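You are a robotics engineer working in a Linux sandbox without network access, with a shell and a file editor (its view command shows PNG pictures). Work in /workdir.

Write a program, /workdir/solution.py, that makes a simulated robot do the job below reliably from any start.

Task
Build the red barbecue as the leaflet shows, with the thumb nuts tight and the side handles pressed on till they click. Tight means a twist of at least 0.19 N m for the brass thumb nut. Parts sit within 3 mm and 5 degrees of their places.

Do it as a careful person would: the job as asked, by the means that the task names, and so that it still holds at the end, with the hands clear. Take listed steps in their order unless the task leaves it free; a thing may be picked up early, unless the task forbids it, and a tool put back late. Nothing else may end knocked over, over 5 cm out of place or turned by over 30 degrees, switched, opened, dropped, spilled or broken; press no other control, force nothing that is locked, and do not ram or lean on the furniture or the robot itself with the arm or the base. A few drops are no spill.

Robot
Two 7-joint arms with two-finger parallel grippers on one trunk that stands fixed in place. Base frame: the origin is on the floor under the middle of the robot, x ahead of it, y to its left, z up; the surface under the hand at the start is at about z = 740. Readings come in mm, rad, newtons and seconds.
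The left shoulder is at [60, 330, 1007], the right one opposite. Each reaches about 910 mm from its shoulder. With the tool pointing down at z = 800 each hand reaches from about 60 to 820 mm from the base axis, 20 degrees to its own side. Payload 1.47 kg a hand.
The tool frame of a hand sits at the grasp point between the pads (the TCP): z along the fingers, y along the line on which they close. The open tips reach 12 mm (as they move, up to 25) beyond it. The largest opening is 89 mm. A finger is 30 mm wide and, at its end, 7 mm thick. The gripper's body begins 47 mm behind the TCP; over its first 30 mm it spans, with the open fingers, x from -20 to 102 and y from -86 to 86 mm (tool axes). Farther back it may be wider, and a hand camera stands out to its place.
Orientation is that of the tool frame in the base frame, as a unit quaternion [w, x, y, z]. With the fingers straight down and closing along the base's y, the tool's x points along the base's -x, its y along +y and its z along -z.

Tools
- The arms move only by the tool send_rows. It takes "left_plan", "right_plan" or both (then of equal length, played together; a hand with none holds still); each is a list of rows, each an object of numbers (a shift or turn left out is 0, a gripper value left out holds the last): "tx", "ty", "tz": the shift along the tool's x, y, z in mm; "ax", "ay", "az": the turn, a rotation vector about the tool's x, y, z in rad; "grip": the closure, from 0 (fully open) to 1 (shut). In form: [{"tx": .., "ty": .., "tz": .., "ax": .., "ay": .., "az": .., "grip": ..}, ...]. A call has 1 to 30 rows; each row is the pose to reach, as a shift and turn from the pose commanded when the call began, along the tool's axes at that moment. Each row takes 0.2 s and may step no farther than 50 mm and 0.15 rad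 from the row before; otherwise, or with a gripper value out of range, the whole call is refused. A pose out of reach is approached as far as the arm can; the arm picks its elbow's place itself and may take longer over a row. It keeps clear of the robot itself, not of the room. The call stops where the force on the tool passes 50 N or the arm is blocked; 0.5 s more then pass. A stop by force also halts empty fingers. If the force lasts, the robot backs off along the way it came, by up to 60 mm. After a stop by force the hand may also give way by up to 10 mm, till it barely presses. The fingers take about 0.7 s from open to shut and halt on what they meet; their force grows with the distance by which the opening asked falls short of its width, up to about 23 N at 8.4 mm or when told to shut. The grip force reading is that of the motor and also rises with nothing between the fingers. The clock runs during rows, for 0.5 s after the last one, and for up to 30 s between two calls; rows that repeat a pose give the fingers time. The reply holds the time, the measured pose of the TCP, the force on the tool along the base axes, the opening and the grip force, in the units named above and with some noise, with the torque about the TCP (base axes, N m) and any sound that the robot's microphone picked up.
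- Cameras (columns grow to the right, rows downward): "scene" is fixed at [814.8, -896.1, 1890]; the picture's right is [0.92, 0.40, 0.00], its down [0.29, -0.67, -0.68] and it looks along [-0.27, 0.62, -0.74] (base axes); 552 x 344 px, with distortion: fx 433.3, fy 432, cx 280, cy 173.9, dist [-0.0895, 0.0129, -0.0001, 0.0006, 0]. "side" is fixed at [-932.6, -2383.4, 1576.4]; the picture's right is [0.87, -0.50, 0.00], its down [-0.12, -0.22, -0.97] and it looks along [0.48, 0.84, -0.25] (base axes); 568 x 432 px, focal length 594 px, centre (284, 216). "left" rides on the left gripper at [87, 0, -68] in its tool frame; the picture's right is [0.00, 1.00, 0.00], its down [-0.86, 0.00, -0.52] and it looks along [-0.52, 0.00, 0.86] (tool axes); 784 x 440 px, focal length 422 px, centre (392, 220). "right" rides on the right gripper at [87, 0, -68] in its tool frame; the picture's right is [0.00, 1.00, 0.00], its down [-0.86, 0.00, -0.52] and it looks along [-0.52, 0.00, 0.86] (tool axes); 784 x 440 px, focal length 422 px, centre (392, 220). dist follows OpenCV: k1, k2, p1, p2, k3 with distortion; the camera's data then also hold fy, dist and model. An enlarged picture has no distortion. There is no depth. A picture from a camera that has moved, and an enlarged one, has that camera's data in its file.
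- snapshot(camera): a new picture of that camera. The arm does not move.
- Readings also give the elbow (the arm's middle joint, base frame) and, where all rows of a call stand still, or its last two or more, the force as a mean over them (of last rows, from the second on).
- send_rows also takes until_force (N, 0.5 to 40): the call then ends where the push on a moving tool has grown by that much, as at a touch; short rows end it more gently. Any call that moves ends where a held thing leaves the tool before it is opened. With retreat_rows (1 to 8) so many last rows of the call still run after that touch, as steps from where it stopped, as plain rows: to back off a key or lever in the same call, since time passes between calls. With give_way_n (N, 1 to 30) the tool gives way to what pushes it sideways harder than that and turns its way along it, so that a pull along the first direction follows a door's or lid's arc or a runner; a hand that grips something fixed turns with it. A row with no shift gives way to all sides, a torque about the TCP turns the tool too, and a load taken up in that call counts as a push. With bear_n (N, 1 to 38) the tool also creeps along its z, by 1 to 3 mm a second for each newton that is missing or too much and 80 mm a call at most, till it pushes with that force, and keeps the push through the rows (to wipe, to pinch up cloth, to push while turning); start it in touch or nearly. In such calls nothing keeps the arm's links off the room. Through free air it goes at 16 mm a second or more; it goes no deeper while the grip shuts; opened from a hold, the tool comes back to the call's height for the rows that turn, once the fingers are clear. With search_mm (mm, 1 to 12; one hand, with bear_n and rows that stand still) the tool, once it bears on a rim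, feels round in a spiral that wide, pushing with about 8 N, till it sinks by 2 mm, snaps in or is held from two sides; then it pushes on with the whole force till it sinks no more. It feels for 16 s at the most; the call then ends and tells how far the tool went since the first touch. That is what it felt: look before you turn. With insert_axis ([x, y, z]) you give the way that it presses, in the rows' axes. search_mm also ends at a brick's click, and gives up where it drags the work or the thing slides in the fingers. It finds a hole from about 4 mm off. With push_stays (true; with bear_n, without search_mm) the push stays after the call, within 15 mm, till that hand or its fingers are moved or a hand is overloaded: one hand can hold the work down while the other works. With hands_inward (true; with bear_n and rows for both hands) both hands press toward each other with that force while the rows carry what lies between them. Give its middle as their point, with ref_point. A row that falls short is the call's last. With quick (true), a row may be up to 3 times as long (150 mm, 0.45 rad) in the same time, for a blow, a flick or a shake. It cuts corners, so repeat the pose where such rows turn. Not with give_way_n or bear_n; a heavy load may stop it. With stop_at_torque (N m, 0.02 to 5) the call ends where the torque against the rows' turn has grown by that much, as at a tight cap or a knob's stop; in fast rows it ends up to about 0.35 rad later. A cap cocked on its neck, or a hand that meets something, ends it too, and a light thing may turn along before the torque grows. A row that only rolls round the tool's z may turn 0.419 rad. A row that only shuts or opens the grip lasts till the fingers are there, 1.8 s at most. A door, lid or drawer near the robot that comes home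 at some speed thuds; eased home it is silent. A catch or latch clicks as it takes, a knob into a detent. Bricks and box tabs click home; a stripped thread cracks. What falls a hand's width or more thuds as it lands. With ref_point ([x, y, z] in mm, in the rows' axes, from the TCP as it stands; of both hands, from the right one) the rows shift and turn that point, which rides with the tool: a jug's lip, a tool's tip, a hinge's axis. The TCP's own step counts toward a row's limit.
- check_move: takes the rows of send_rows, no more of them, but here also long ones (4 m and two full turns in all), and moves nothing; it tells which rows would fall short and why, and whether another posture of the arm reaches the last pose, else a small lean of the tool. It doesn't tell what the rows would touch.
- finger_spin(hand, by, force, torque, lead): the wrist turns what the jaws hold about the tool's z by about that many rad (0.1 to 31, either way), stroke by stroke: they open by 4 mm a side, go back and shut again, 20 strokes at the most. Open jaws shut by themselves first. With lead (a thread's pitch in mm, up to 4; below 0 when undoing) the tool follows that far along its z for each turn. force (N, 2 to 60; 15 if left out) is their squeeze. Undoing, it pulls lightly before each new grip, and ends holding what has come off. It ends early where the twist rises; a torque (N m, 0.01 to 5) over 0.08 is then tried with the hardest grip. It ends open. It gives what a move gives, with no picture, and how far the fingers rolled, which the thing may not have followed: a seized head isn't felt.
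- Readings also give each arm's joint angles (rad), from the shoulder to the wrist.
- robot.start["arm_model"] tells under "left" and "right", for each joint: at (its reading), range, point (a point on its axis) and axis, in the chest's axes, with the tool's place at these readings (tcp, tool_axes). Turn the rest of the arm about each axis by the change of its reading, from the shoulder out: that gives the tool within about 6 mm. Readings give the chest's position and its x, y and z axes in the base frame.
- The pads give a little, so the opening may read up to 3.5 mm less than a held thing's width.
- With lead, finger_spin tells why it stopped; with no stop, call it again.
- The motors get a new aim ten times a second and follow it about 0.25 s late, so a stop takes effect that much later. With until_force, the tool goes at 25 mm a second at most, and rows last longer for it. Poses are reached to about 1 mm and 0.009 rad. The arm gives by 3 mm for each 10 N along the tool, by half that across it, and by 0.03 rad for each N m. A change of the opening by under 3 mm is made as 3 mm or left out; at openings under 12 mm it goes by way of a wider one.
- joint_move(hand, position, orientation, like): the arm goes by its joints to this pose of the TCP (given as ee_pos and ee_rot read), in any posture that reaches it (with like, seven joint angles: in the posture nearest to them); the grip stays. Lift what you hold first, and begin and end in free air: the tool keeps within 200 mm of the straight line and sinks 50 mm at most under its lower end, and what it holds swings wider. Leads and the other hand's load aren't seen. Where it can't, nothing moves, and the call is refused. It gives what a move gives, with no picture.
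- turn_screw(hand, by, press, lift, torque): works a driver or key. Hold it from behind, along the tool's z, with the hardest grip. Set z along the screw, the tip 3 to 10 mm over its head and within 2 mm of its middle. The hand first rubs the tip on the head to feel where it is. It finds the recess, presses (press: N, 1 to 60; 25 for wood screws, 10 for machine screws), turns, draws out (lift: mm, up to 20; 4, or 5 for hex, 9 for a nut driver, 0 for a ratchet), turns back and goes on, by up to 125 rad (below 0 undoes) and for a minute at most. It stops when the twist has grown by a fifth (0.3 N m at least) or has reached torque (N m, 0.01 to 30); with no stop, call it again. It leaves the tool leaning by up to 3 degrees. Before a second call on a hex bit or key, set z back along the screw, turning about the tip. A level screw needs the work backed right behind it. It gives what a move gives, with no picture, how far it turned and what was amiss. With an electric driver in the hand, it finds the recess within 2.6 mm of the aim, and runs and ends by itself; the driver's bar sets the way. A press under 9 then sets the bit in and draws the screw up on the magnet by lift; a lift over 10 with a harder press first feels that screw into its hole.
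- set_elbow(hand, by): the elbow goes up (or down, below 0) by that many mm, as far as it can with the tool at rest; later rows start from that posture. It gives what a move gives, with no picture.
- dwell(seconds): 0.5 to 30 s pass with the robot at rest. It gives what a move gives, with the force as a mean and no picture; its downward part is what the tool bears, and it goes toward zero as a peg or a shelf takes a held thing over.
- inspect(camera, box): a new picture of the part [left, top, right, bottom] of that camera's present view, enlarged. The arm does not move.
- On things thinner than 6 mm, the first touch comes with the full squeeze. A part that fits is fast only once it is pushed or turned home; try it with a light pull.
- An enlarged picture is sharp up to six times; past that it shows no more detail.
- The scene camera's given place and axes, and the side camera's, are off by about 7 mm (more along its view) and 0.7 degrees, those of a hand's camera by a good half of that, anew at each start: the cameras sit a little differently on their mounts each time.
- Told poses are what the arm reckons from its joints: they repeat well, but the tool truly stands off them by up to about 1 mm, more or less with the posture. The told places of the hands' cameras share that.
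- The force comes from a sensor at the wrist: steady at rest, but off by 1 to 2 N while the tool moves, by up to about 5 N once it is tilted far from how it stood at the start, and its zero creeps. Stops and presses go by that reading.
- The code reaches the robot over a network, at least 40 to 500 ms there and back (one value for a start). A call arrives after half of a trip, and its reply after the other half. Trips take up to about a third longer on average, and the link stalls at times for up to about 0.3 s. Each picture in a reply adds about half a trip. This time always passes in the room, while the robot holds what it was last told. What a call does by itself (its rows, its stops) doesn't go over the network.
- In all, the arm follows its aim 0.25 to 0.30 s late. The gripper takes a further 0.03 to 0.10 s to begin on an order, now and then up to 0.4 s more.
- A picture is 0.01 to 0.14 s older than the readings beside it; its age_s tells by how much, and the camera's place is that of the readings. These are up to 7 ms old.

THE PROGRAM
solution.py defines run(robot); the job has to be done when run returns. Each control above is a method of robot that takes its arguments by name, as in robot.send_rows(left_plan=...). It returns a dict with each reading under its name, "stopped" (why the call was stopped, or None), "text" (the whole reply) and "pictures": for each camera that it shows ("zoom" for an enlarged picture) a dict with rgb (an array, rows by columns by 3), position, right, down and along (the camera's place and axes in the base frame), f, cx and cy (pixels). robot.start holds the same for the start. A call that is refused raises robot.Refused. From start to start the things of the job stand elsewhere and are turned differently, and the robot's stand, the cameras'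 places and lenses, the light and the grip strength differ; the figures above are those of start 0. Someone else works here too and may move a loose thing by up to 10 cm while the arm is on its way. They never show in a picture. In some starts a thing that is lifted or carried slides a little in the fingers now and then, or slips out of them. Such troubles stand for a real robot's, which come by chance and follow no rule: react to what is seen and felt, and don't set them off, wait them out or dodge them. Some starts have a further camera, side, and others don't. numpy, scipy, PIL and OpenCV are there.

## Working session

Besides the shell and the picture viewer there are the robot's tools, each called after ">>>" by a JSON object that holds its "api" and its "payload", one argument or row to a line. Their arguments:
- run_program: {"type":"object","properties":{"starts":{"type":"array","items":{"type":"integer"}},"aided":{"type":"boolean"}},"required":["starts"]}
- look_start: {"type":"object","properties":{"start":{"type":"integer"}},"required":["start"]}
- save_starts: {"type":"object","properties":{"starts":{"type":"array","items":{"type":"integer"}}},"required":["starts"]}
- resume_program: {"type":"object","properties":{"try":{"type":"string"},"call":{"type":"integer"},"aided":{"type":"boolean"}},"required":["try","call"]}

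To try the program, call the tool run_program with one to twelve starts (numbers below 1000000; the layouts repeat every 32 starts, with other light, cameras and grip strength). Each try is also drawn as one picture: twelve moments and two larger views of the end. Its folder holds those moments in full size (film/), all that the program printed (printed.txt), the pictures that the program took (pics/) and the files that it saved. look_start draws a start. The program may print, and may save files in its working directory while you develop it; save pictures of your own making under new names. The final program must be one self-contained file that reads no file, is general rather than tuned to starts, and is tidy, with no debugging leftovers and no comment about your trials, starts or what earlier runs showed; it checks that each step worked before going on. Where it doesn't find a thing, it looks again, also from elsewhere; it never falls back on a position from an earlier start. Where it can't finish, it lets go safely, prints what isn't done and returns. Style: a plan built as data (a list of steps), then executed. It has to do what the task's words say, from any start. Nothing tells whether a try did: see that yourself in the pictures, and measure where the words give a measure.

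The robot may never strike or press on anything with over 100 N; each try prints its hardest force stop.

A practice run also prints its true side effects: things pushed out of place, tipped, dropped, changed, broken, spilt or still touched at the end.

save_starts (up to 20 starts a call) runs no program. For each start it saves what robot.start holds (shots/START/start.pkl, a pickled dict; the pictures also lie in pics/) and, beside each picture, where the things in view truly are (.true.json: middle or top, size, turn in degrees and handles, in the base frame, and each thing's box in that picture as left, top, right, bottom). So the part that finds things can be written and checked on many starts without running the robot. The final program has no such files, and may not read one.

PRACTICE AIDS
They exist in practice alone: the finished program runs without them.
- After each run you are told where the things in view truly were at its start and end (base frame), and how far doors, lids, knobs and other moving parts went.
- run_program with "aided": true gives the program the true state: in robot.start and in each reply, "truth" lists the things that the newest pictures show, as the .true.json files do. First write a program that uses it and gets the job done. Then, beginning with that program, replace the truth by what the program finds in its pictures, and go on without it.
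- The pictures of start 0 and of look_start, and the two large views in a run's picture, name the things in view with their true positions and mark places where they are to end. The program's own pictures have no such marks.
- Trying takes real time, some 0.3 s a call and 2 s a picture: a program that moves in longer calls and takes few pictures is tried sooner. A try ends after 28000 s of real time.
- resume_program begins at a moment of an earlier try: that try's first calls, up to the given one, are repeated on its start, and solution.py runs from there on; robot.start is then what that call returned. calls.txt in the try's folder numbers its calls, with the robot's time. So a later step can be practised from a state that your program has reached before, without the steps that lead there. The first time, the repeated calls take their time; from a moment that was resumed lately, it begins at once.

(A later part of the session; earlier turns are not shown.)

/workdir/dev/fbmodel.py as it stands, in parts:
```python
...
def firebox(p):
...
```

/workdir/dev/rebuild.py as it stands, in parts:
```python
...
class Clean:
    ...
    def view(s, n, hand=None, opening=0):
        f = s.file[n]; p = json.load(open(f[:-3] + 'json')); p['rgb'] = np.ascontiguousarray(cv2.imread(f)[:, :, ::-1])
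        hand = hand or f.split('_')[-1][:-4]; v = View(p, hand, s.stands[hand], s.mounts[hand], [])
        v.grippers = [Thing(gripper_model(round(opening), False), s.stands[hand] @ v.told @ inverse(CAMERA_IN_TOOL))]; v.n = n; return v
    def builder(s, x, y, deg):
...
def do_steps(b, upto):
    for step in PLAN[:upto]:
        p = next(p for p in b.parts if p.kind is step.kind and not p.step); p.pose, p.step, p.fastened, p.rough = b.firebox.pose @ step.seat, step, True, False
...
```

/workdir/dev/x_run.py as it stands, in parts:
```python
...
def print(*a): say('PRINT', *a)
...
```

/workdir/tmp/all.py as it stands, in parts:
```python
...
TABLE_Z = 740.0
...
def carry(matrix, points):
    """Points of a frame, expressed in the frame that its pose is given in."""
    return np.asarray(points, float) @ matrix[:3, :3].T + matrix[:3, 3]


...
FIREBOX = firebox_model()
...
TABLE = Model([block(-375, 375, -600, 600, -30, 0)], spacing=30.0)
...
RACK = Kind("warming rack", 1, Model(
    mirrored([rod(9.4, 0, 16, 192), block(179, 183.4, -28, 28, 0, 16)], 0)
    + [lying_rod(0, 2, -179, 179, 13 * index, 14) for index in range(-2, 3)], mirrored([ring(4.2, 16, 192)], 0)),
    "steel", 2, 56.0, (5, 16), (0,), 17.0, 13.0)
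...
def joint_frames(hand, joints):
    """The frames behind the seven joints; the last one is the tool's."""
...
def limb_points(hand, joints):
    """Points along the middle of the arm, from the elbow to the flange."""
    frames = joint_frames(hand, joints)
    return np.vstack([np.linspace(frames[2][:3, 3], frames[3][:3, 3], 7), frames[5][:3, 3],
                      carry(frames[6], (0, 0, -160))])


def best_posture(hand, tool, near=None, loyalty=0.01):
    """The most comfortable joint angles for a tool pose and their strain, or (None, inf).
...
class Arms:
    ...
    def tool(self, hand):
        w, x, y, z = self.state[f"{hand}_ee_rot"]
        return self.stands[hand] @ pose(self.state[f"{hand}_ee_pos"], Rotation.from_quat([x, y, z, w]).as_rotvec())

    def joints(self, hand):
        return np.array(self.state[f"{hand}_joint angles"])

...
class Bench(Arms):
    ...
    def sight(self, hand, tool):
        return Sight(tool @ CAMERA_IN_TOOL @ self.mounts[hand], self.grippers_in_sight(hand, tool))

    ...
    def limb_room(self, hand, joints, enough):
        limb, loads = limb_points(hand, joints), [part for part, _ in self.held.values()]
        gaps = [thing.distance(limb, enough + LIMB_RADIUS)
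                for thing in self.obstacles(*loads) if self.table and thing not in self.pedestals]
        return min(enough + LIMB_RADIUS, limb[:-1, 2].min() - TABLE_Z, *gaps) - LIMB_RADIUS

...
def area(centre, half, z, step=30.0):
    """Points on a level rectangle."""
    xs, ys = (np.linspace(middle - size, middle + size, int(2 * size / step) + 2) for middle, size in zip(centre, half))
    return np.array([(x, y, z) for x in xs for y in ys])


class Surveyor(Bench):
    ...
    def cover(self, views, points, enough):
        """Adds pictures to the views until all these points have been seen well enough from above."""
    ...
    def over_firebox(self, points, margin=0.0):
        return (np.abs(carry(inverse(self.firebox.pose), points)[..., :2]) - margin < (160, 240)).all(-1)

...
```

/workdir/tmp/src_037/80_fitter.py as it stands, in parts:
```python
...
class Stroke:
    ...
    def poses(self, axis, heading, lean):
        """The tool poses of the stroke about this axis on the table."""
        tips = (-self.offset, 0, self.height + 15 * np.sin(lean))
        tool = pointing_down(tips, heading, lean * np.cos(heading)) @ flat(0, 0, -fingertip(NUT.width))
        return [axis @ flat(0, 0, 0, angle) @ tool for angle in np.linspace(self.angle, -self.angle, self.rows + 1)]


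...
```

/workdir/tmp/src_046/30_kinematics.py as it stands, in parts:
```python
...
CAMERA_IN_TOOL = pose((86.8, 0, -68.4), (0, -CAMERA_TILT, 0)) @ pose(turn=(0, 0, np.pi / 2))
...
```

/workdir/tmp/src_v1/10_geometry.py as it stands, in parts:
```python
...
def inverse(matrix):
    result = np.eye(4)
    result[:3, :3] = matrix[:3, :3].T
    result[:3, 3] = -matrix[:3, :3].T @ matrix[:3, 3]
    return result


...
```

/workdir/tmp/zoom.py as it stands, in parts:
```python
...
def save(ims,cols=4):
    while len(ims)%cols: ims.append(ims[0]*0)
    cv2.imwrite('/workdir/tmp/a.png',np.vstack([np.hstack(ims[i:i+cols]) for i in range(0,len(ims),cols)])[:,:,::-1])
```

View /workdir/tmp/ends046.png

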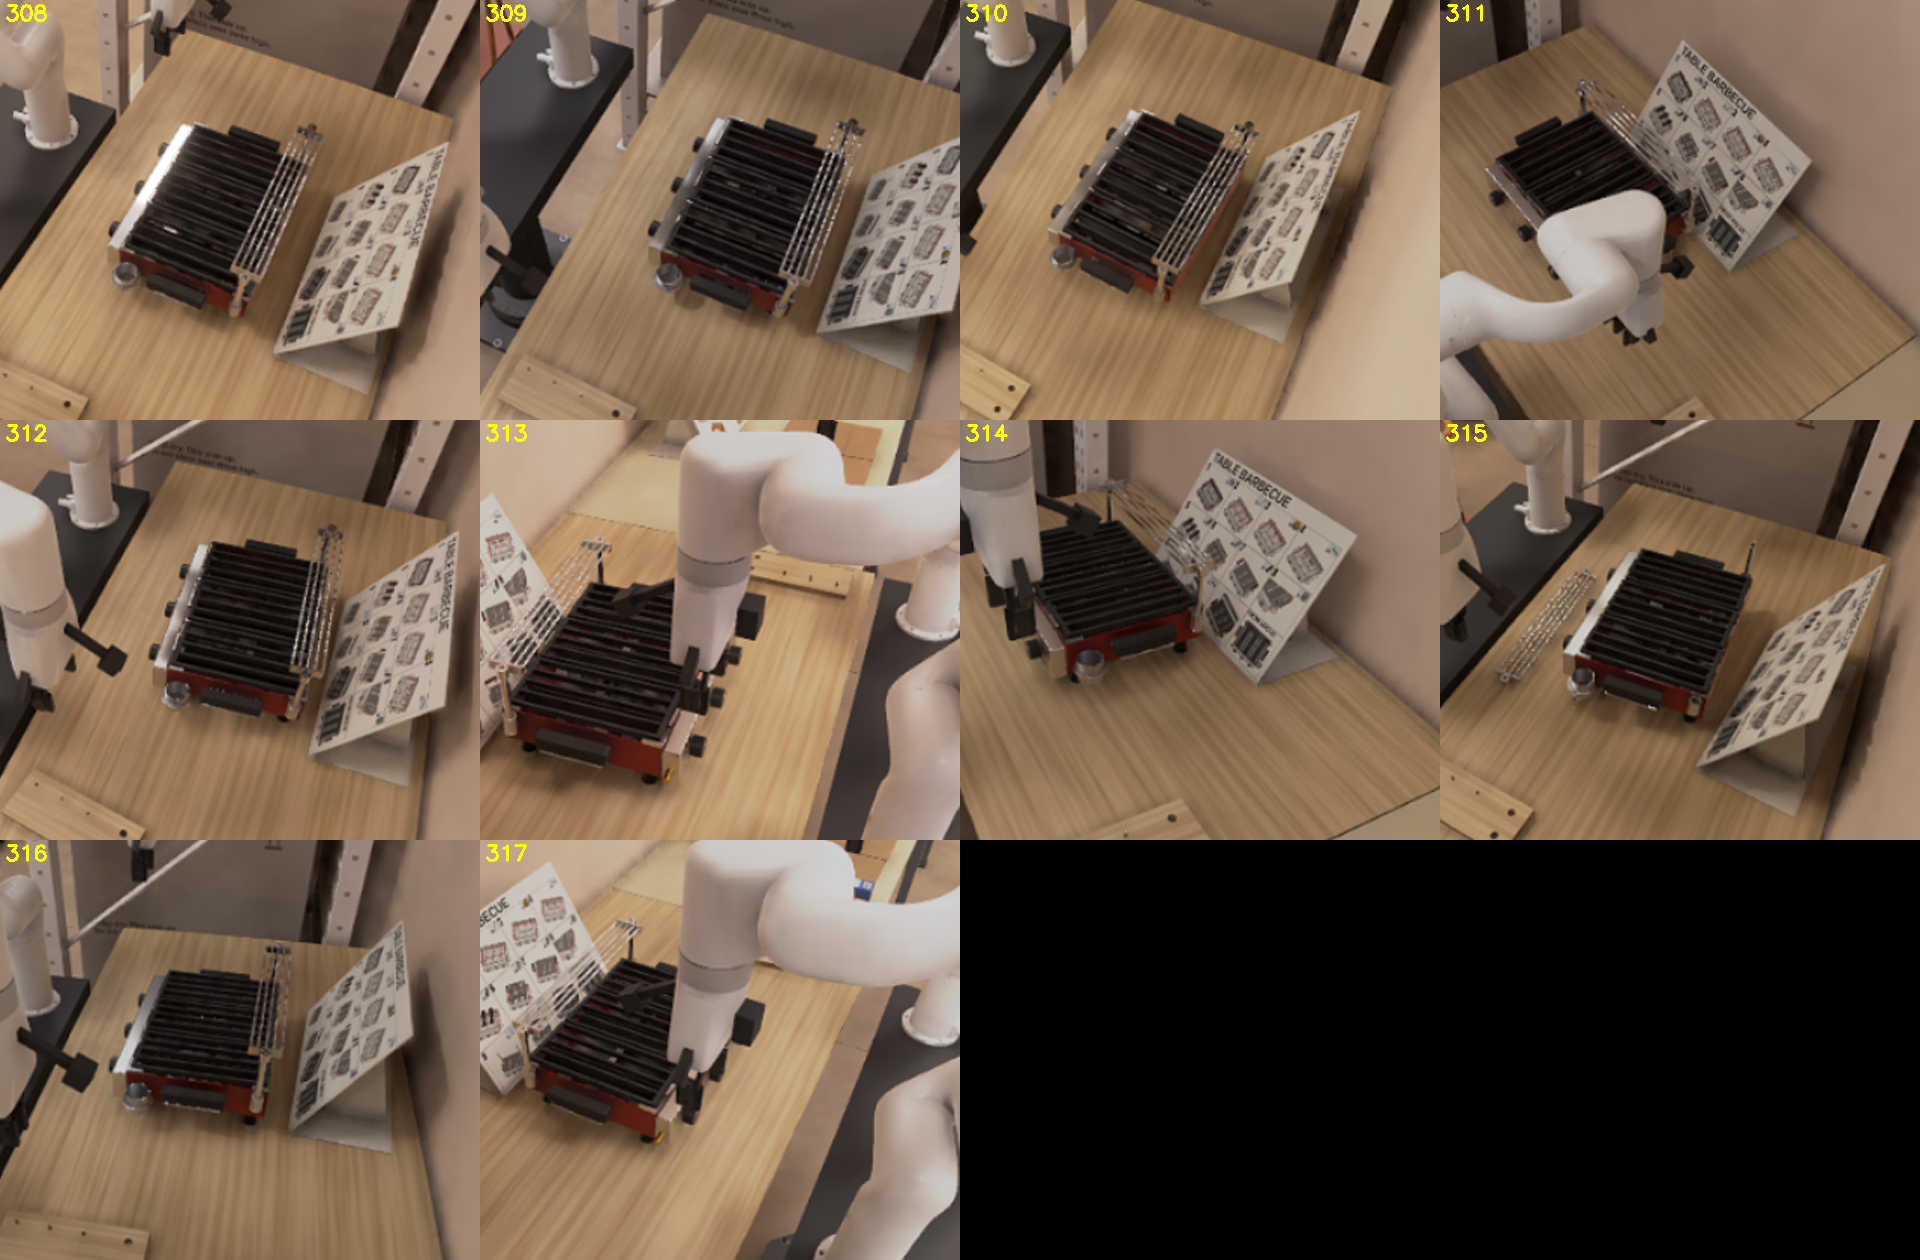

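View /workdir/runs/046_start315/film.png

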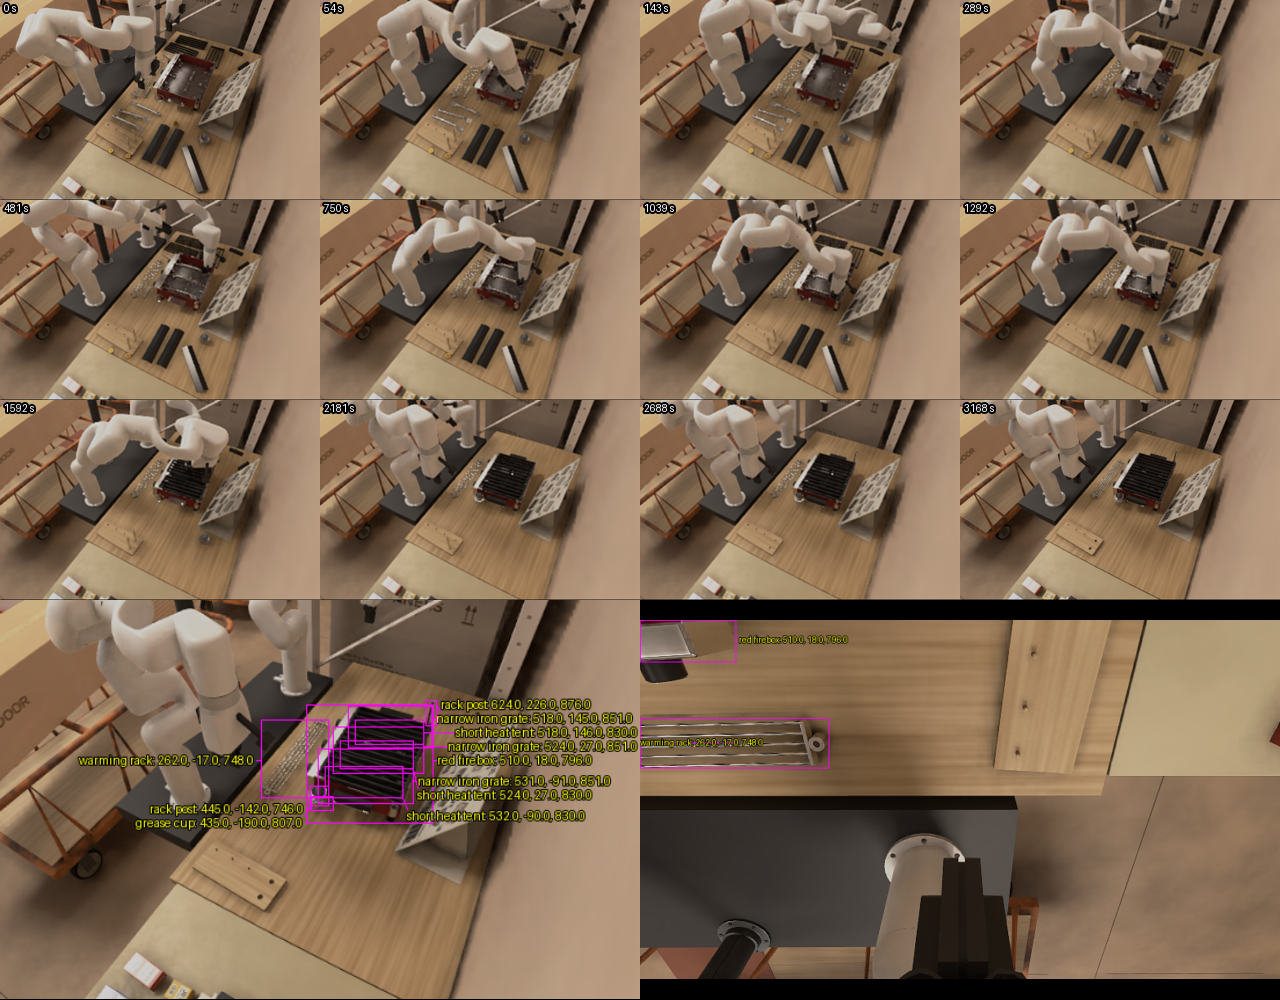

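```bash
cd /workdir; cp -r runs/046_start315/solution.py tmp/final_046.py
cat src/30_kinematics.py; cat > tmp/t1.py <<'EOF'
exec(open('/workdir/dev/rebuild.py').read())
c = Clean('046_start315'); b = c.builder(509, 18, -87)
print('table', tw(b.table.pose), 'firebox', tw(b.firebox.pose))
calls = {int(l.split()[0]): l.split() for l in open(c.d + '/calls.txt')}
last = None
for n in range(760, 1235):
    k = calls[n][-1]
    if k == 'send_rows' and n > 800: print(n, calls[n][1], k)
    if n in c.file and 'zoom' not in c.file[n] and n > 1100:
        v = c.view(n); T = v.told @ inverse(CAMERA_IN_TOOL)
        print(n, calls[n][1], c.file[n].split('/')[-1], T[:3, 3].round(), T[:3, 2].round(2), T[:3, 0].round(2))
EOF
python3 tmp/t1.py
```

```text
# ---------------------------------------------------------------------------------------------
# Arm kinematics
# ---------------------------------------------------------------------------------------------

SHOULDER = {hand: np.array([60.0, 330.0 * SIDE[hand], 1007.0]) for hand in HANDS}
UPPER_ARM = np.array([52.5, 0.0, 293.0])
FOREARM = np.array([-77.5, 0.0, 342.5])
WRIST_TO_TCP = np.array([-76.0, 0.0, 246.8])
JOINT_LOW = np.array([-3.054, -2.024, -3.054, -0.052, -3.054, -1.658, -3.054])
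JOINT_HIGH = np.array([3.054, 2.059, 3.054, 3.159, 3.054, 3.106, 3.054])
HALF_TURN = pose(turn=(0, 0, np.pi))
CAMERA_TILT = 0.5441
CAMERA_IN_TOOL = pose((86.8, 0, -68.4), (0, -CAMERA_TILT, 0)) @ pose(turn=(0, 0, np.pi / 2))


def pointing_down(position, heading, lean=0.0, roll=0.0):
    """A tool pose with the camera towards the heading; leaning lifts the camera."""
    return flat(*position, heading) @ pose(turn=(np.pi + roll, 0, 0)) @ pose(turn=(0, lean, 0))


def looking_at(target, distance, heading, slant=0.0):
    """A tool pose whose camera sees the target clear of the fingers, from the side of the heading."""
    tool = pointing_down((0, 0, 0), heading, CAMERA_TILT - 0.16 - slant)
    eye = np.array([np.sin(slant) * np.cos(heading), np.sin(slant) * np.sin(heading), np.cos(slant)]) * distance
    return pose(target + eye - (tool @ CAMERA_IN_TOOL)[:3, 3]) @ tool


def joint_frames(hand, joints):
    """The frames behind the seven joints; the last one is the tool's."""
    frames, frame = [], pose(SHOULDER[hand])
    links = ((0, 0, 0), (0, 0, 0), UPPER_ARM, FOREARM, (0, 0, 0), WRIST_TO_TCP * (1, 0, 0), WRIST_TO_TCP * (0, 0, 1))
    for index, (angle, link) in enumerate(zip(joints, links)):
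        frame = frame @ pose(turn=(0, angle, 0) if index % 2 else (0, 0, -SIDE[hand] * angle)) @ pose(link)
        frames.append(frame)
    return frames[:-1] + [frame @ HALF_TURN]


def limb_points(hand, joints):
    """Points along the middle of the arm, from the elbow to the flange."""
    frames = joint_frames(hand, joints)
    return np.vstack([np.linspace(frames[2][:3, 3], frames[3][:3, 3], 7), frames[5][:3, 3],
                      carry(frames[6], (0, 0, -160))])


def best_posture(hand, tool, near=None, loyalty=0.01):
    """The most comfortable joint angles for a tool pose and their strain, or (None, inf).

    The wrist roll is swept over its range; the other joints follow from it in closed form.
    """
    roll = np.tile(np.linspace(-2.85, 2.85, 96), 2)
    branch = np.repeat([1.0, -1.0], 96)
    flange = (tool @ HALF_TURN)[:3, :3] @ Rotation.from_euler("z", -roll).as_matrix()
    wrist = tool[:3, 3] - flange @ WRIST_TO_TCP - SHOULDER[hand]
    upper, fore, span = np.linalg.norm(UPPER_ARM), np.linalg.norm(FOREARM), np.linalg.norm(wrist, axis=1)
    bend = np.arccos(np.clip((span ** 2 - upper ** 2 - fore ** 2) / (2 * upper * fore), -1, 1))
    elbow = bend + np.arctan2(UPPER_ARM[0], UPPER_ARM[2]) - np.arctan2(FOREARM[0], FOREARM[2])
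    unbend = Rotation.from_euler("y", -elbow).as_matrix()
    local = unbend @ UPPER_ARM + FOREARM
    hinge = flange[:, :, 1]
    towards = wrist - hinge * (wrist * hinge).sum(1, keepdims=True)
    share = local[:, 2] / np.maximum(np.linalg.norm(towards, axis=1), 1e-6)
    z = unit(towards) * share[:, None]
    z += np.cross(hinge, unit(towards)) * (branch * np.sqrt(np.clip(1 - share ** 2, 0, 1)))[:, None]
    x = unit((wrist - local[:, 2:] * z) / local[:, :1])
    forearm = np.stack([x, np.cross(z, x), z], axis=2)
    arm = forearm @ unbend
    hand_turn = forearm.transpose(0, 2, 1) @ flange
    first = np.arctan2(arm[:, 1, 2], arm[:, 0, 2])
    second = np.arccos(np.clip(arm[:, 2, 2], -1, 1))
    third = np.arctan2(arm[:, 2, 1], -arm[:, 2, 0])
    flip = np.abs(third) > np.pi / 2
    joints = np.c_[wrap(first + np.pi * flip), np.where(flip, -second, second), wrap(third + np.pi * flip), elbow,
                   np.arctan2(-hand_turn[:, 0, 1], hand_turn[:, 1, 1]),
                   np.arctan2(-hand_turn[:, 2, 0], hand_turn[:, 2, 2]), roll]
    joints[:, ::2] *= -SIDE[hand]
    slack = np.minimum(joints - JOINT_LOW, JOINT_HIGH - joints).min(1)
    elbow_height = (arm @ UPPER_ARM)[:, 2]
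    strain = (0.15 * joints[:, 4] ** 2 + 0.03 * joints[:, 2] ** 2 + 0.01 * roll ** 2
              + 2 * np.clip(0.6 - slack, 0, None) ** 2 + 3 * np.clip(0.6 - bend, 0, None) ** 2
              + np.clip(60 - elbow_height, 0, None) / 300 + np.clip(200 - span, 0, None) / 200)
    if near is not None:
        strain += loyalty * ((joints - near) ** 2).sum(1)
    strain[(np.abs(share) > 1) | (bend < 0.2) | (slack < 0.12) | (elbow_height < -90)
           | (np.abs(joints[:, 4]) > 2.0)] = np.inf
    best = np.argmin(strain)
    return (joints[best], strain[best]) if np.isfinite(strain[best]) else (None, np.inf)
table [558.62  23.45 740.    -0.     0.     0.75] firebox [523.4   27.52 739.93  -0.03  -0.25  58.33]
813 2144.7 send_rows
815 2147.9 send_rows
823 2160.1 send_rows
825 2164.1 send_rows
827 2167.2 send_rows
831 2176.0 send_rows
832 2177.3 send_rows
833 2178.6 send_rows
835 2182.4 send_rows
837 2185.3 send_rows
841 2194.0 send_rows
842 2195.3 send_rows
843 2196.5 send_rows
890 2306.2 send_rows
892 2310.1 send_rows
905 2336.2 send_rows
907 2342.1 send_rows
921 2403.4 send_rows
924 2410.5 send_rows
925 2412.5 send_rows
927 2416.2 send_rows
931 2427.6 send_rows
932 2431.0 send_rows
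933 2432.5 send_rows
935 2437.1 send_rows
936 2438.8 send_rows
938 2443.1 send_rows
939 2444.8 send_rows
941 2448.3 send_rows
945 2459.8 send_rows
946 2463.4 send_rows
947 2464.9 send_rows
948 2467.1 send_rows
949 2468.6 send_rows
951 2476.5 send_rows
961 2500.8 send_rows
963 2505.9 send_rows
1006 2633.3 send_rows
1009 2637.5 send_rows
1010 2641.9 send_rows
1011 2643.1 send_rows
1012 2645.8 send_rows
1013 2647.9 send_rows
1015 2653.1 send_rows
1018 2655.8 send_rows
1019 2658.0 send_rows
1020 2664.9 send_rows
1021 2667.1 send_rows
1024 2670.0 send_rows
1025 2674.7 send_rows
1028 2677.1 send_rows
1087 2819.4 send_rows
1089 2825.8 send_rows
1096 2839.9 send_rows
1098 2844.7 send_rows
1103 2856.4 1225_right.png [ 321.  -96. 1142.] [ 0.63  0.   -0.78] [0.78 0.   0.63]
1105 2858.7 1227_left.png [ 563.  143. 1172.] [ 0.38  0.   -0.93] [ 0.93 -0.    0.38]
1108 2865.6 1230_left.png [ 403.   24. 1054.] [-0.38 -0.   -0.93] [-0.93 -0.    0.38]
1110 2869.5 1232_left.png [ 494.  253. 1142.] [ 0.55 -0.31 -0.77] [ 0.67 -0.39  0.63]
1112 2872.1 1234_right.png [ 601. -135. 1172.] [ 0.37 -0.   -0.93] [0.93 0.   0.37]
1146 2967.3 1268_right.png [ 762. -379. 1024.] [ 0.55 -0.31 -0.77] [ 0.67 -0.39  0.63]
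1148 2969.9 1270_left.png [ 271.  442. 1055.] [ 0.    0.37 -0.93] [-0.    0.93  0.37]
1150 2973.2 1272_left.png [ 763.  465. 1024.] [ 0.55  0.32 -0.78] [0.67 0.39 0.63]
1152 2977.3 1274_right.png [ 280. -501. 1054.] [-0.33 -0.19 -0.93] [-0.8  -0.47  0.38]
1154 2980.4 1277_right.png [ 748. -117.  982.] [ 0.42  0.25 -0.87] [-0.75 -0.44 -0.49]
1155 2982.5 send_rows
1157 2988.9 send_rows
1158 2989.2 1281_right.png [ 763. -520. 1024.] [ 0.55  0.32 -0.77] [0.67 0.39 0.63]
1160 2992.6 1283_right.png [ 241. -202. 1054.] [-0.33  0.19 -0.93] [-0.8   0.46  0.38]
1164 3002.4 send_rows
1166 3007.2 send_rows
1168 3012.8 1291_left.png [ 501.   18. 1114.] [ 0.15  0.35 -0.93] [0.36 0.85 0.38]
1171 3019.0 1294_right.png [ 321.  -96. 1142.] [ 0.63  0.   -0.78] [0.78 0.   0.63]
1173 3021.5 1296_left.png [ 563.  143. 1172.] [ 0.37  0.   -0.93] [0.93 0.   0.37]
1176 3028.5 1299_left.png [ 403.   25. 1054.] [-0.38 -0.   -0.93] [-0.93 -0.01  0.38]
1178 3032.3 1301_left.png [ 494.  253. 1142.] [ 0.55 -0.32 -0.77] [ 0.67 -0.38  0.63]
1180 3035.6 1303_right.png [ 600. -136. 1172.] [ 0.37  0.   -0.93] [ 0.93 -0.    0.37]
1213 3122.8 1336_right.png [ 763. -378. 1025.] [ 0.55 -0.31 -0.78] [ 0.67 -0.39  0.63]
1215 3127.4 1338_left.png [ 271.  441. 1054.] [-0.    0.38 -0.93] [0.   0.93 0.38]
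1217 3130.8 1340_left.png [ 763.  465. 1024.] [ 0.55  0.32 -0.78] [0.67 0.39 0.63]
1219 3134.2 1342_right.png [ 280. -501. 1054.] [-0.32 -0.19 -0.93] [-0.8  -0.47  0.37]
1221 3137.3 1345_right.png [ 747. -118.  982.] [ 0.42  0.25 -0.87] [-0.76 -0.44 -0.49]
1222 3139.3 send_rows
1224 3145.8 send_rows
1225 3146.0 1349_right.png [ 763. -520. 1024.] [ 0.55  0.32 -0.78] [0.67 0.39 0.63]
1227 3149.4 1351_right.png [ 242. -201. 1054.] [-0.32  0.19 -0.93] [-0.8   0.46  0.37]
1231 3159.2 send_rows
```

```bash
cd /workdir; cat dev/sim.py | head -70; sed -n 1140,1170p runs/046_start315/calls.txt | tr '\n' '|'; python3 tmp/pics.py 046_start315 1148 1150 1168 1110 2>&1 | tail -3; ls runs/046_start315/film
```

```text
"""kinematic dry run of the plan from a checkpoint, with perfect perception: sim.py RUN[:KEY] ..."""
exec(open('/workdir/dev/offb.py').read())
LOG = []
def locate(thing, views, blockers, spread, bounds, frame):
    counts = [len(visible_edges(thing, v, blockers)[0]) for v in views]
    full = len(visible_edges(thing, Sight(looking_at(thing.middle(), 600, 0) @ CAMERA_IN_TOOL), [])[0])
    if sum(counts) < 0.25 * full and thing.model is not FIREBOX: LOG.append(f'POOR SIGHT {counts}/{full}')
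    return Fit(thing.pose, 1.0, 1.0) if sum(counts) > 5 else Fit(thing.pose)
def fit(thing, *a): return Fit(thing.pose, 1.0, 1.0, None, 999)
class Sim(Builder):
    clock = 0; way = None
    def register(self, views, anew): return True
    def mount(self, step, way): self.way = way; super().mount(step, way)
    def put(self, hand, tool, joints):
        x, y, z, w = Rotation.from_matrix(tool[:3, :3]).as_quat(); self.aim[hand] = tool
        self.state.update({f'{hand}_ee_pos': tool[:3, 3], f'{hand}_ee_rot': [w, x, y, z], f'{hand}_joint angles': joints})
    def call(self, control, **k):
        for hand in HANDS:
            if hand + '_plan' in k: self.grip(hand, 88.7 * (1 - k[hand + '_plan'][-1]['grip']))
    def grip(self, hand, opening):
        w = self.way
        for v in (w, w and w.first):
            if opening == 0 and v and not v.dragged and v.hand == hand and apart(v.part.pose @ v.hold, self.aim[hand])[0] < 5: opening = v.part.kind.width
        self.state[f'{hand}_gripper_width'] = opening
    def touches(self, hand, tool):
        if tool[2, 3] >= self.aim[hand][2, 3] - 1e-6: return hand in self.held and self.way.part.kind is NUT and self.threaded
        if hand in self.held:
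            part, T = self.held[hand]; at = part.at(tool @ T)
            return at.probes()[:, 2].min() < TABLE_Z or (np.linalg.norm((at.pose - self.way.end)[:2, 3]) < 3 and at.pose[2, 3] < self.way.end[2, 3])
        return self.opening(hand) < 1 and clearance(self.gripper(hand, tool), [self.way.part], 1) < -0.3
    threaded = False
    def start_thread(self, hand): self.threaded = True; r = super().start_thread(hand); self.threaded = False; return r
    def send(self, hand, poses, openings=(), **options):
        self.clock += 0.2 * len(poses) + 0.8
        for p in poses:
            j = best_posture(hand, p, self.joints(hand), 1.0)[0]
            if j is None: LOG.append(f'unreach {hand} {p[:3, 3].round()}'); j = self.joints(hand)
            if 'until_force' in options and self.touches(hand, p): return 'touch'
            self.put(hand, p, j)
        if len(openings): self.state[f'{hand}_gripper_width'] = openings[-1]
        if 'bear_n' in options: self.heard += 'snap'
        return 'torque' if 'stop_at_torque' in options else None
    def swing(self, hand, tool, joints): self.put(hand, tool, joints); self.clock += 3.5
    def snap(self, hand, zoom_on=None): return self.sight(hand, self.tool(hand))
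    def confirm(self, part):
        self.look_round(part, 2); part.rough = False
        if tilt_of(part.pose) < 0.01:
            z = TABLE_Z
            while clearance(part.at(flat(*part.pose[:2, 3], z)), self.things(part), 1) < -2: z += 7
            part.pose = flat(*part.pose[:2, 3], z)
        return True
    def put_down(self, hand, place):
        part = self.held[hand][0]; super().put_down(hand, place); t = tilt_of(part.pose)
        if t > 0.02:
            axis = unit(np.cross(UP, part.pose[:3, 2])); goal = 0 if t < 0.8 else np.pi / 2
            part.pose[:3, :3] = pose(turn=axis * (goal - t))[:3, :3] @ part.pose[:3, :3]; part.pose = on_table(part, part.pose)
    def choose_way(self, step, parts):
        t0 = time.time(); w = super().choose_way(step, parts); direct = apart(nearest_alike(w.part.at(w.end) if 0 else Part(w.part.model, w.end, w.part.kind), self.firebox.pose @ step.seat), w.end)[0] < 1
        if w.first: LOG.append(f'*PASS {w.first.hand[0]}>{w.hand[0]} {w.cost:.1f} meet {w.first.end[:3, 3].round()} to {w.end[:3, 3].round()} ({time.time() - t0:.0f}s)')
        else: LOG.append(f"{'' if direct and w.cost < 3 else '*'}{w.hand[0]}{w.cost:.1f}/{np.arcsin((w.start @ w.hold)[2, 0]):.1f}" + (f' drag {(w.end - w.start)[:2, 3].round()}' if w.dragged else '' if direct else f' via {w.end[:3, 3].round()}') + (f' ({time.time() - t0:.0f}s)' if time.time() - t0 > 15 else ''))
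        return w
    def post_lookout(self, way):
        super().post_lookout(way)
        if not self.lookout: LOG.append('NO LOOKOUT')
    def follow(self, hand, goal, *a):
        r = super().follow(hand, goal, *a)
        if not r and self.lookout and goal is self.lookout[0]: LOG.append('LOOKOUT BLOCKED')
        return r
def simulate(name, steps=range(20), edit=None):
    run, *key = name.split(':'); d = glob.glob(f'/workdir/runs/{run}*')[0]
1140 2953.7 s joint_move|1141 2956.3 s joint_move|1142 2956.5 s inspect|1143 2960.2 s joint_move|1144 2960.5 s inspect|1145 2967.0 s joint_move|1146 2967.3 s snapshot|1147 2969.6 s joint_move|1148 2969.9 s snapshot|1149 2972.9 s joint_move|1150 2973.2 s snapshot|1151 2977.1 s joint_move|1152 2977.3 s snapshot|1153 2980.1 s joint_move|1154 2980.4 s snapshot|1155 2982.5 s send_rows|1156 2987.5 s joint_move|1157 2988.9 s send_rows|1158 2989.2 s snapshot|1159 2992.3 s joint_move|1160 2992.6 s snapshot|1161 2996.3 s joint_move|1162 2998.3 s joint_move|1163 3000.8 s joint_move|1164 3002.4 s send_rows|1165 3006.2 s joint_move|1166 3007.2 s send_rows|1167 3012.5 s joint_move|1168 3012.8 s snapshot|1169 3016.5 s joint_move|1170 3018.8 s joint_move|1168 [522.3, 68.4, 1209.9]
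1110 [514.4, 240.7, 1250.1]
379 379
00_0s.png
01_54s.png
02_143s.png
03_289s.png
04_481s.png
05_750s.png
06_1039s.png
07_1292s.png
08_1592s.png
09_2181s.png
10_2688s.png
11_3168s.png
```

```bash
cd /workdir; cat > tmp/t2.py <<'EOF'
exec(open('/workdir/dev/rebuild.py').read())
c = Clean('046_start315'); b = c.builder(509, 18, -87); do_steps(b, 18)
b.parts = [p for p in b.parts if p.step or p.kind is RACK]
def put(hand, tool, joints):
    x, y, z, w = Rotation.from_matrix(tool[:3, :3]).as_quat(); b.aim[hand] = tool
    b.state.update({f'{hand}_ee_pos': (tool - b.stands[hand])[:3, 3], f'{hand}_ee_rot': [w, x, y, z], f'{hand}_joint angles': joints})
views = []
for n in (1103, 1105, 1108, 1110, 1112, 1146, 1148, 1150, 1152, 1154, 1158, 1160):
    hand = c.file[n].split('_')[-1][:-4]; v = c.view(n); T = b.stands[hand] @ v.told @ inverse(CAMERA_IN_TOOL)
    put(hand, T, best_posture(hand, T, b.joints(hand))[0]); views.append(v)
    print(n, hand, b.joints(hand).round(2))
def swing(hand, tool, joints):
    print('SWING', hand, b.aim[hand][:3, 3].round(), b.joints(hand).round(2), '->', tool[:3, 3].round(), tool[:3, 2].round(2), tool[:3, 0].round(2), joints.round(2))
    for s in np.linspace(0, 1, 6):
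        j = b.joints(hand) + s * (joints - b.joints(hand)); L = limb_points(hand, j)
        print('    elbow', L[0].round(), 'wrist', L[6].round(), L[7].round(), 'tcp', joint_frames(hand, j)[-1][:3, 3].round(), 'limb room %.0f' % b.limb_room(hand, j, 300))
    put(hand, tool, joints)
def send(hand, poses, *a, **k):
    print('SEND', hand, poses[-1][:3, 3].round()); put(hand, poses[-1], best_posture(hand, poses[-1], b.joints(hand), 1.0)[0])
b.swing, b.send = swing, send
class Stop(Exception): pass
k = [0]
def snap(hand, z=None):
    print('SNAP', hand); k[0] += 1
    if k[0] > 2: raise Stop
    return b.sight(hand, b.tool(hand))
b.snap = snap
points = carry(b.table.pose, area((0, 0), TABLE.high[:2] - 10, 10, 40)); points[b.over_firebox(points), 2] = TABLE_Z + FIREBOX.high[2] + 15
try: b.cover(views, points, 1.4)
except Stop: pass
EOF
python3 tmp/t2.py; python3 - <<'EOF'
from PIL import Image
import glob
ims=[Image.open(f).convert('RGB') for f in ['/workdir/runs/046_start315/film/11_3168s.png', '/workdir/runs/046_start315/pics/1270_left.png','/workdir/runs/046_start315/pics/1272_left.png']+glob.glob('/workdir/runs/046_start315/pics/000_side.png')]
W=Image.new('RGB',(1600,900))
for i,im in enumerate(ims): im.thumbnail((800,450)); W.paste(im,((i%2)*800,(i//2)*450))
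W.save('/workdir/tmp/a.png')
EOF
```

```text
1103 right [ 0.25 -0.93  0.51  2.41 -0.01  1.03  0.69]
1105 left [ 0.36 -0.06  0.06  1.64 -0.16  1.21  0.45]
1108 left [ 0.35  0.2   0.29  1.54  0.17  1.72 -2.49]
1110 left [ 0.4  -0.61 -0.26  2.35  0.13  0.74 -0.45]
1112 right [ 0.15  0.09  0.27  1.48 -0.19  1.23  0.45]
1146 right [ 0.43  0.44 -0.53  1.62 -0.22  0.54  0.69]
1148 left [-0.74 -1.07  0.38  2.59  0.    1.39  1.05]
1150 left [ 0.12  0.43 -0.32  1.6  -0.24  0.5   0.57]
1152 right [-0.69 -0.54  0.24  2.28 -0.21  1.59  2.13]
1154 right [ 0.63  0.57 -0.48  1.45  0.58  0.72  2.55]
1158 right [-0.83  0.67  0.65  1.29  0.18  0.83 -0.99]
1160 right [ 0.66 -0.73 -0.25  2.39  0.16  1.67 -2.13]
SWING left [ 763.  464. 1024.] [ 0.12  0.43 -0.32  1.6  -0.24  0.5   0.57] -> [ 781.   24. 1024.] [ 0.63 -0.   -0.77] [0.77 0.   0.63] [ 0.72  0.74 -0.42  1.15 -0.03  0.67  0.51]
    elbow [ 229.  326. 1252.] wrist [ 565.  396. 1175.] [ 628.  386. 1216.] tcp [ 763.  464. 1024.] limb room 150
    elbow [ 242.  304. 1241.] wrist [ 585.  336. 1176.] [ 647.  321. 1217.] tcp [ 789.  386. 1026.] limb room 150
    elbow [ 250.  278. 1230.] wrist [ 597.  272. 1177.] [ 658.  251. 1218.] tcp [ 805.  301. 1027.] limb room 150
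    elbow [ 255.  251. 1218.] wrist [ 600.  203. 1177.] [ 658.  177. 1218.] tcp [ 810.  212. 1027.] limb room 148
    elbow [ 254.  222. 1205.] wrist [ 592.  132. 1176.] [ 648.  101. 1217.] tcp [ 803.  118. 1026.] limb room 149
    elbow [ 249.  192. 1191.] wrist [ 574.   61. 1174.] [ 625.   24. 1216.] tcp [ 781.   24. 1024.] limb room 150
SNAP left
SWING left [ 781.   24. 1024.] [ 0.72  0.74 -0.42  1.15 -0.03  0.67  0.51] -> [ 287.  377. 1054.] [-0.37  0.   -0.93] [-0.93  0.    0.37] [-1.16 -0.76  0.71  2.23  0.23  1.85  2.49]
    elbow [ 249.  192. 1191.] wrist [ 574.   61. 1174.] [ 625.   24. 1216.] tcp [ 781.   24. 1024.] limb room 150
    elbow [ 225.  282. 1250.] wrist [ 571.  224. 1248.] [ 639.  211. 1279.] tcp [ 743.  209. 1056.] limb room 199
    elbow [ 153.  331. 1290.] wrist [ 503.  333. 1314.] [ 576.  336. 1335.] tcp [ 643.  319. 1098.] limb room 246
    elbow [  69.  319. 1304.] wrist [ 412.  372. 1356.] [ 486.  385. 1365.] tcp [ 518.  369. 1121.] limb room 196
    elbow [  15.  251. 1290.] wrist [ 344.  355. 1356.] [ 415.  382. 1350.] tcp [ 396.  381. 1104.] limb room 200
    elbow [  23.  158. 1247.] wrist [ 323.  331. 1306.] [ 379.  377. 1283.] tcp [ 287.  377. 1054.] limb room 179
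SNAP left
SWING right [ 242. -201. 1054.] [ 0.66 -0.73 -0.25  2.39  0.16  1.67 -2.13] -> [ 707. -134.  970.] [ 0.83 -0.   -0.55] [0.55 0.   0.83] [ 1.18  0.56 -0.89  2.06  0.22 -0.19  0.33]
    elbow [ -56. -437. 1259.] wrist [ 258. -284. 1298.] [ 322. -247. 1283.] tcp [ 242. -201. 1054.] limb room 183
    elbow [   9. -407. 1290.] wrist [ 325. -258. 1258.] [ 396. -229. 1254.] tcp [ 354. -159. 1021.] limb room 162
    elbow [  68. -360. 1303.] wrist [ 379. -229. 1206.] [ 452. -211. 1216.] tcp [ 465. -141.  979.] limb room 147
    elbow [ 116. -303. 1298.] wrist [ 418. -202. 1150.] [ 489. -190. 1176.] tcp [ 566. -143.  946.] limb room 138
    elbow [ 150. -240. 1276.] wrist [ 445. -179. 1095.] [ 505. -165. 1139.] tcp [ 650. -149.  940.] limb room 114
    elbow [ 168. -177. 1239.] wrist [ 461. -158. 1047.] [ 501. -134. 1107.] tcp [ 707. -134.  970.] limb room 102
SNAP right
```

View /workdir/tmp/a.png

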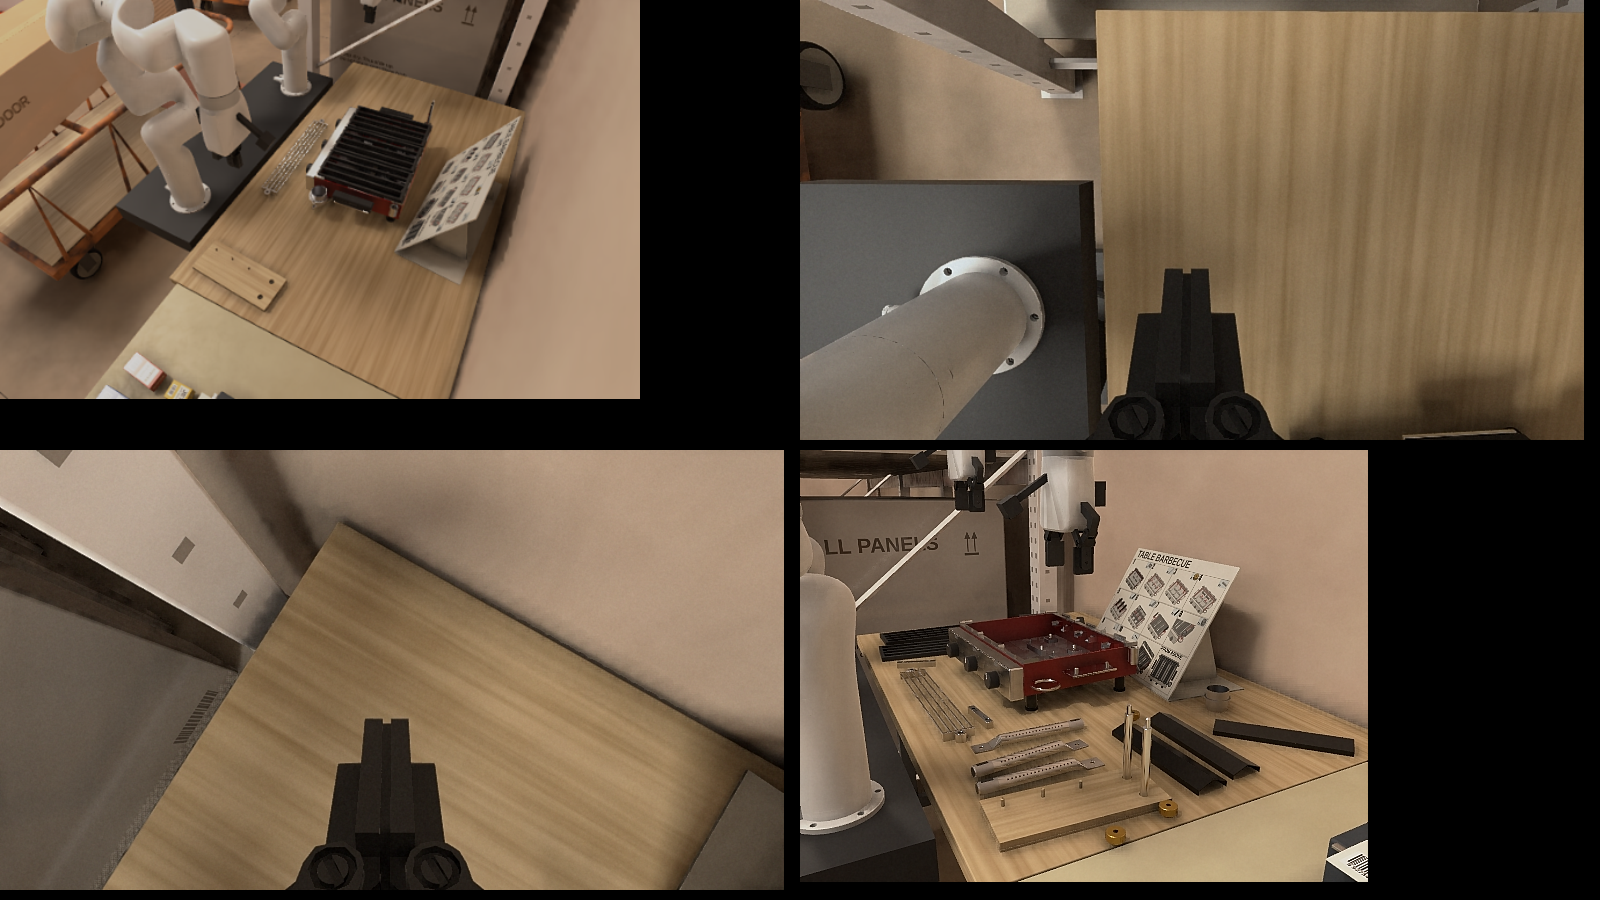

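```bash
cd /workdir; python3 - <<'EOF'
s=open('/workdir/tmp/t2.py').read()
s=s.replace("for n in (1103, 1105, 1108, 1110, 1112, 1146, 1148, 1150, 1152, 1154, 1158, 1160):","for n in (1168, 1171, 1173, 1176, 1178, 1180):")
s=s.replace("if k[0] > 2: raise Stop","if k[0] > 8: raise Stop")
s=s.replace("    for s in np.linspace(0, 1, 6):","    for s in np.linspace(0, 1, 6) if k[0] > 6 and hand == 'left' else []:")
open('/workdir/tmp/t2.py','w').write(s)
EOF
python3 tmp/t2.py | cut -c1-230
```

```text
1168 left [ 1.1   0.39 -0.44  1.18 -0.21  1.71  1.83]
1171 right [ 0.25 -0.93  0.51  2.41 -0.01  1.04  0.69]
1173 left [ 0.33 -0.06  0.09  1.64 -0.16  1.21  0.45]
1176 left [ 0.36  0.21  0.29  1.53  0.18  1.72 -2.49]
1178 left [ 0.4  -0.6  -0.26  2.34  0.14  0.75 -0.45]
1180 right [ 0.02  0.08  0.41  1.49 -0.19  1.23  0.45]
SWING right [ 600. -136. 1172.] [ 0.02  0.08  0.41  1.49 -0.19  1.23  0.45] -> [ 762. -377. 1024.] [ 0.55 -0.32 -0.77] [ 0.67 -0.39  0.63] [ 0.44  0.44 -0.54  1.62 -0.21  0.54  0.69]
SNAP right
SWING left [ 494.  252. 1142.] [ 0.4  -0.6  -0.26  2.34  0.14  0.75 -0.45] -> [ 270.  440. 1054.] [ 0.    0.37 -0.93] [0.   0.93 0.37] [-0.74 -1.08  0.38  2.6   0.    1.39  1.05]
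SNAP left
SWING left [ 270.  440. 1054.] [-0.74 -1.08  0.38  2.6   0.    1.39  1.05] -> [ 762.  464. 1024.] [ 0.55  0.32 -0.77] [0.67 0.39 0.63] [ 0.11  0.43 -0.31  1.61 -0.24  0.49  0.57]
SNAP left
SWING left [ 762.  464. 1024.] [ 0.11  0.43 -0.31  1.61 -0.24  0.49  0.57] -> [ 781.   24. 1024.] [ 0.63 -0.   -0.77] [0.77 0.   0.63] [ 0.72  0.74 -0.42  1.15 -0.03  0.67  0.51]
SNAP left
SWING right [ 762. -377. 1024.] [ 0.44  0.44 -0.54  1.62 -0.21  0.54  0.69] -> [ 280. -500. 1054.] [-0.32 -0.19 -0.93] [-0.8  -0.46  0.37] [-0.7  -0.54  0.23  2.28 -0.21  1.59  2.13]
SNAP right
SWING right [ 280. -500. 1054.] [-0.7  -0.54  0.23  2.28 -0.21  1.59  2.13] -> [ 762. -519. 1024.] [ 0.55  0.32 -0.77] [0.67 0.39 0.63] [-0.9   0.71  0.78  1.3   0.06  0.83 -0.93]
SNAP right
SWING right [ 762. -519. 1024.] [-0.9   0.71  0.78  1.3   0.06  0.83 -0.93] -> [ 241. -201. 1054.] [-0.32  0.19 -0.93] [-0.8   0.46  0.37] [ 0.66 -0.73 -0.25  2.4   0.16  1.67 -2.13]
SNAP right
SWING left [ 781.   24. 1024.] [ 0.72  0.74 -0.42  1.15 -0.03  0.67  0.51] -> [ 279.  389. 1054.] [-0.32  0.19 -0.93] [-0.8   0.46  0.37] [-0.48 -0.65  0.32  2.32 -0.07  1.72  2.37]
    elbow [ 249.  192. 1191.] wrist [ 574.   61. 1174.] [ 625.   24. 1216.] tcp [ 781.   24. 1024.] limb room 150
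    elbow [ 222.  261. 1247.] wrist [ 564.  182. 1233.] [ 630.  160. 1264.] tcp [ 737.  171. 1042.] limb room 183
    elbow [ 164.  311. 1285.] wrist [ 512.  270. 1282.] [ 585.  260. 1300.] tcp [ 647.  269. 1061.] limb room 215
    elbow [  85.  329. 1304.] wrist [ 436.  320. 1315.] [ 512.  317. 1321.] tcp [ 531.  331. 1075.] limb room 233
    elbow [   6.  308. 1299.] wrist [ 356.  334. 1324.] [ 431.  340. 1317.] tcp [ 406.  369. 1073.] limb room 231
    elbow [ -53.  252. 1271.] wrist [ 289.  322. 1303.] [ 359.  343. 1283.] tcp [ 279.  389. 1054.] limb room 184
SNAP left
SWING right [ 241. -201. 1054.] [ 0.66 -0.73 -0.25  2.4   0.16  1.67 -2.13] -> [ 707. -134.  970.] [ 0.83 -0.   -0.55] [0.55 0.   0.83] [ 1.18  0.56 -0.89  2.06  0.22 -0.19  0.33]
SNAP right
```

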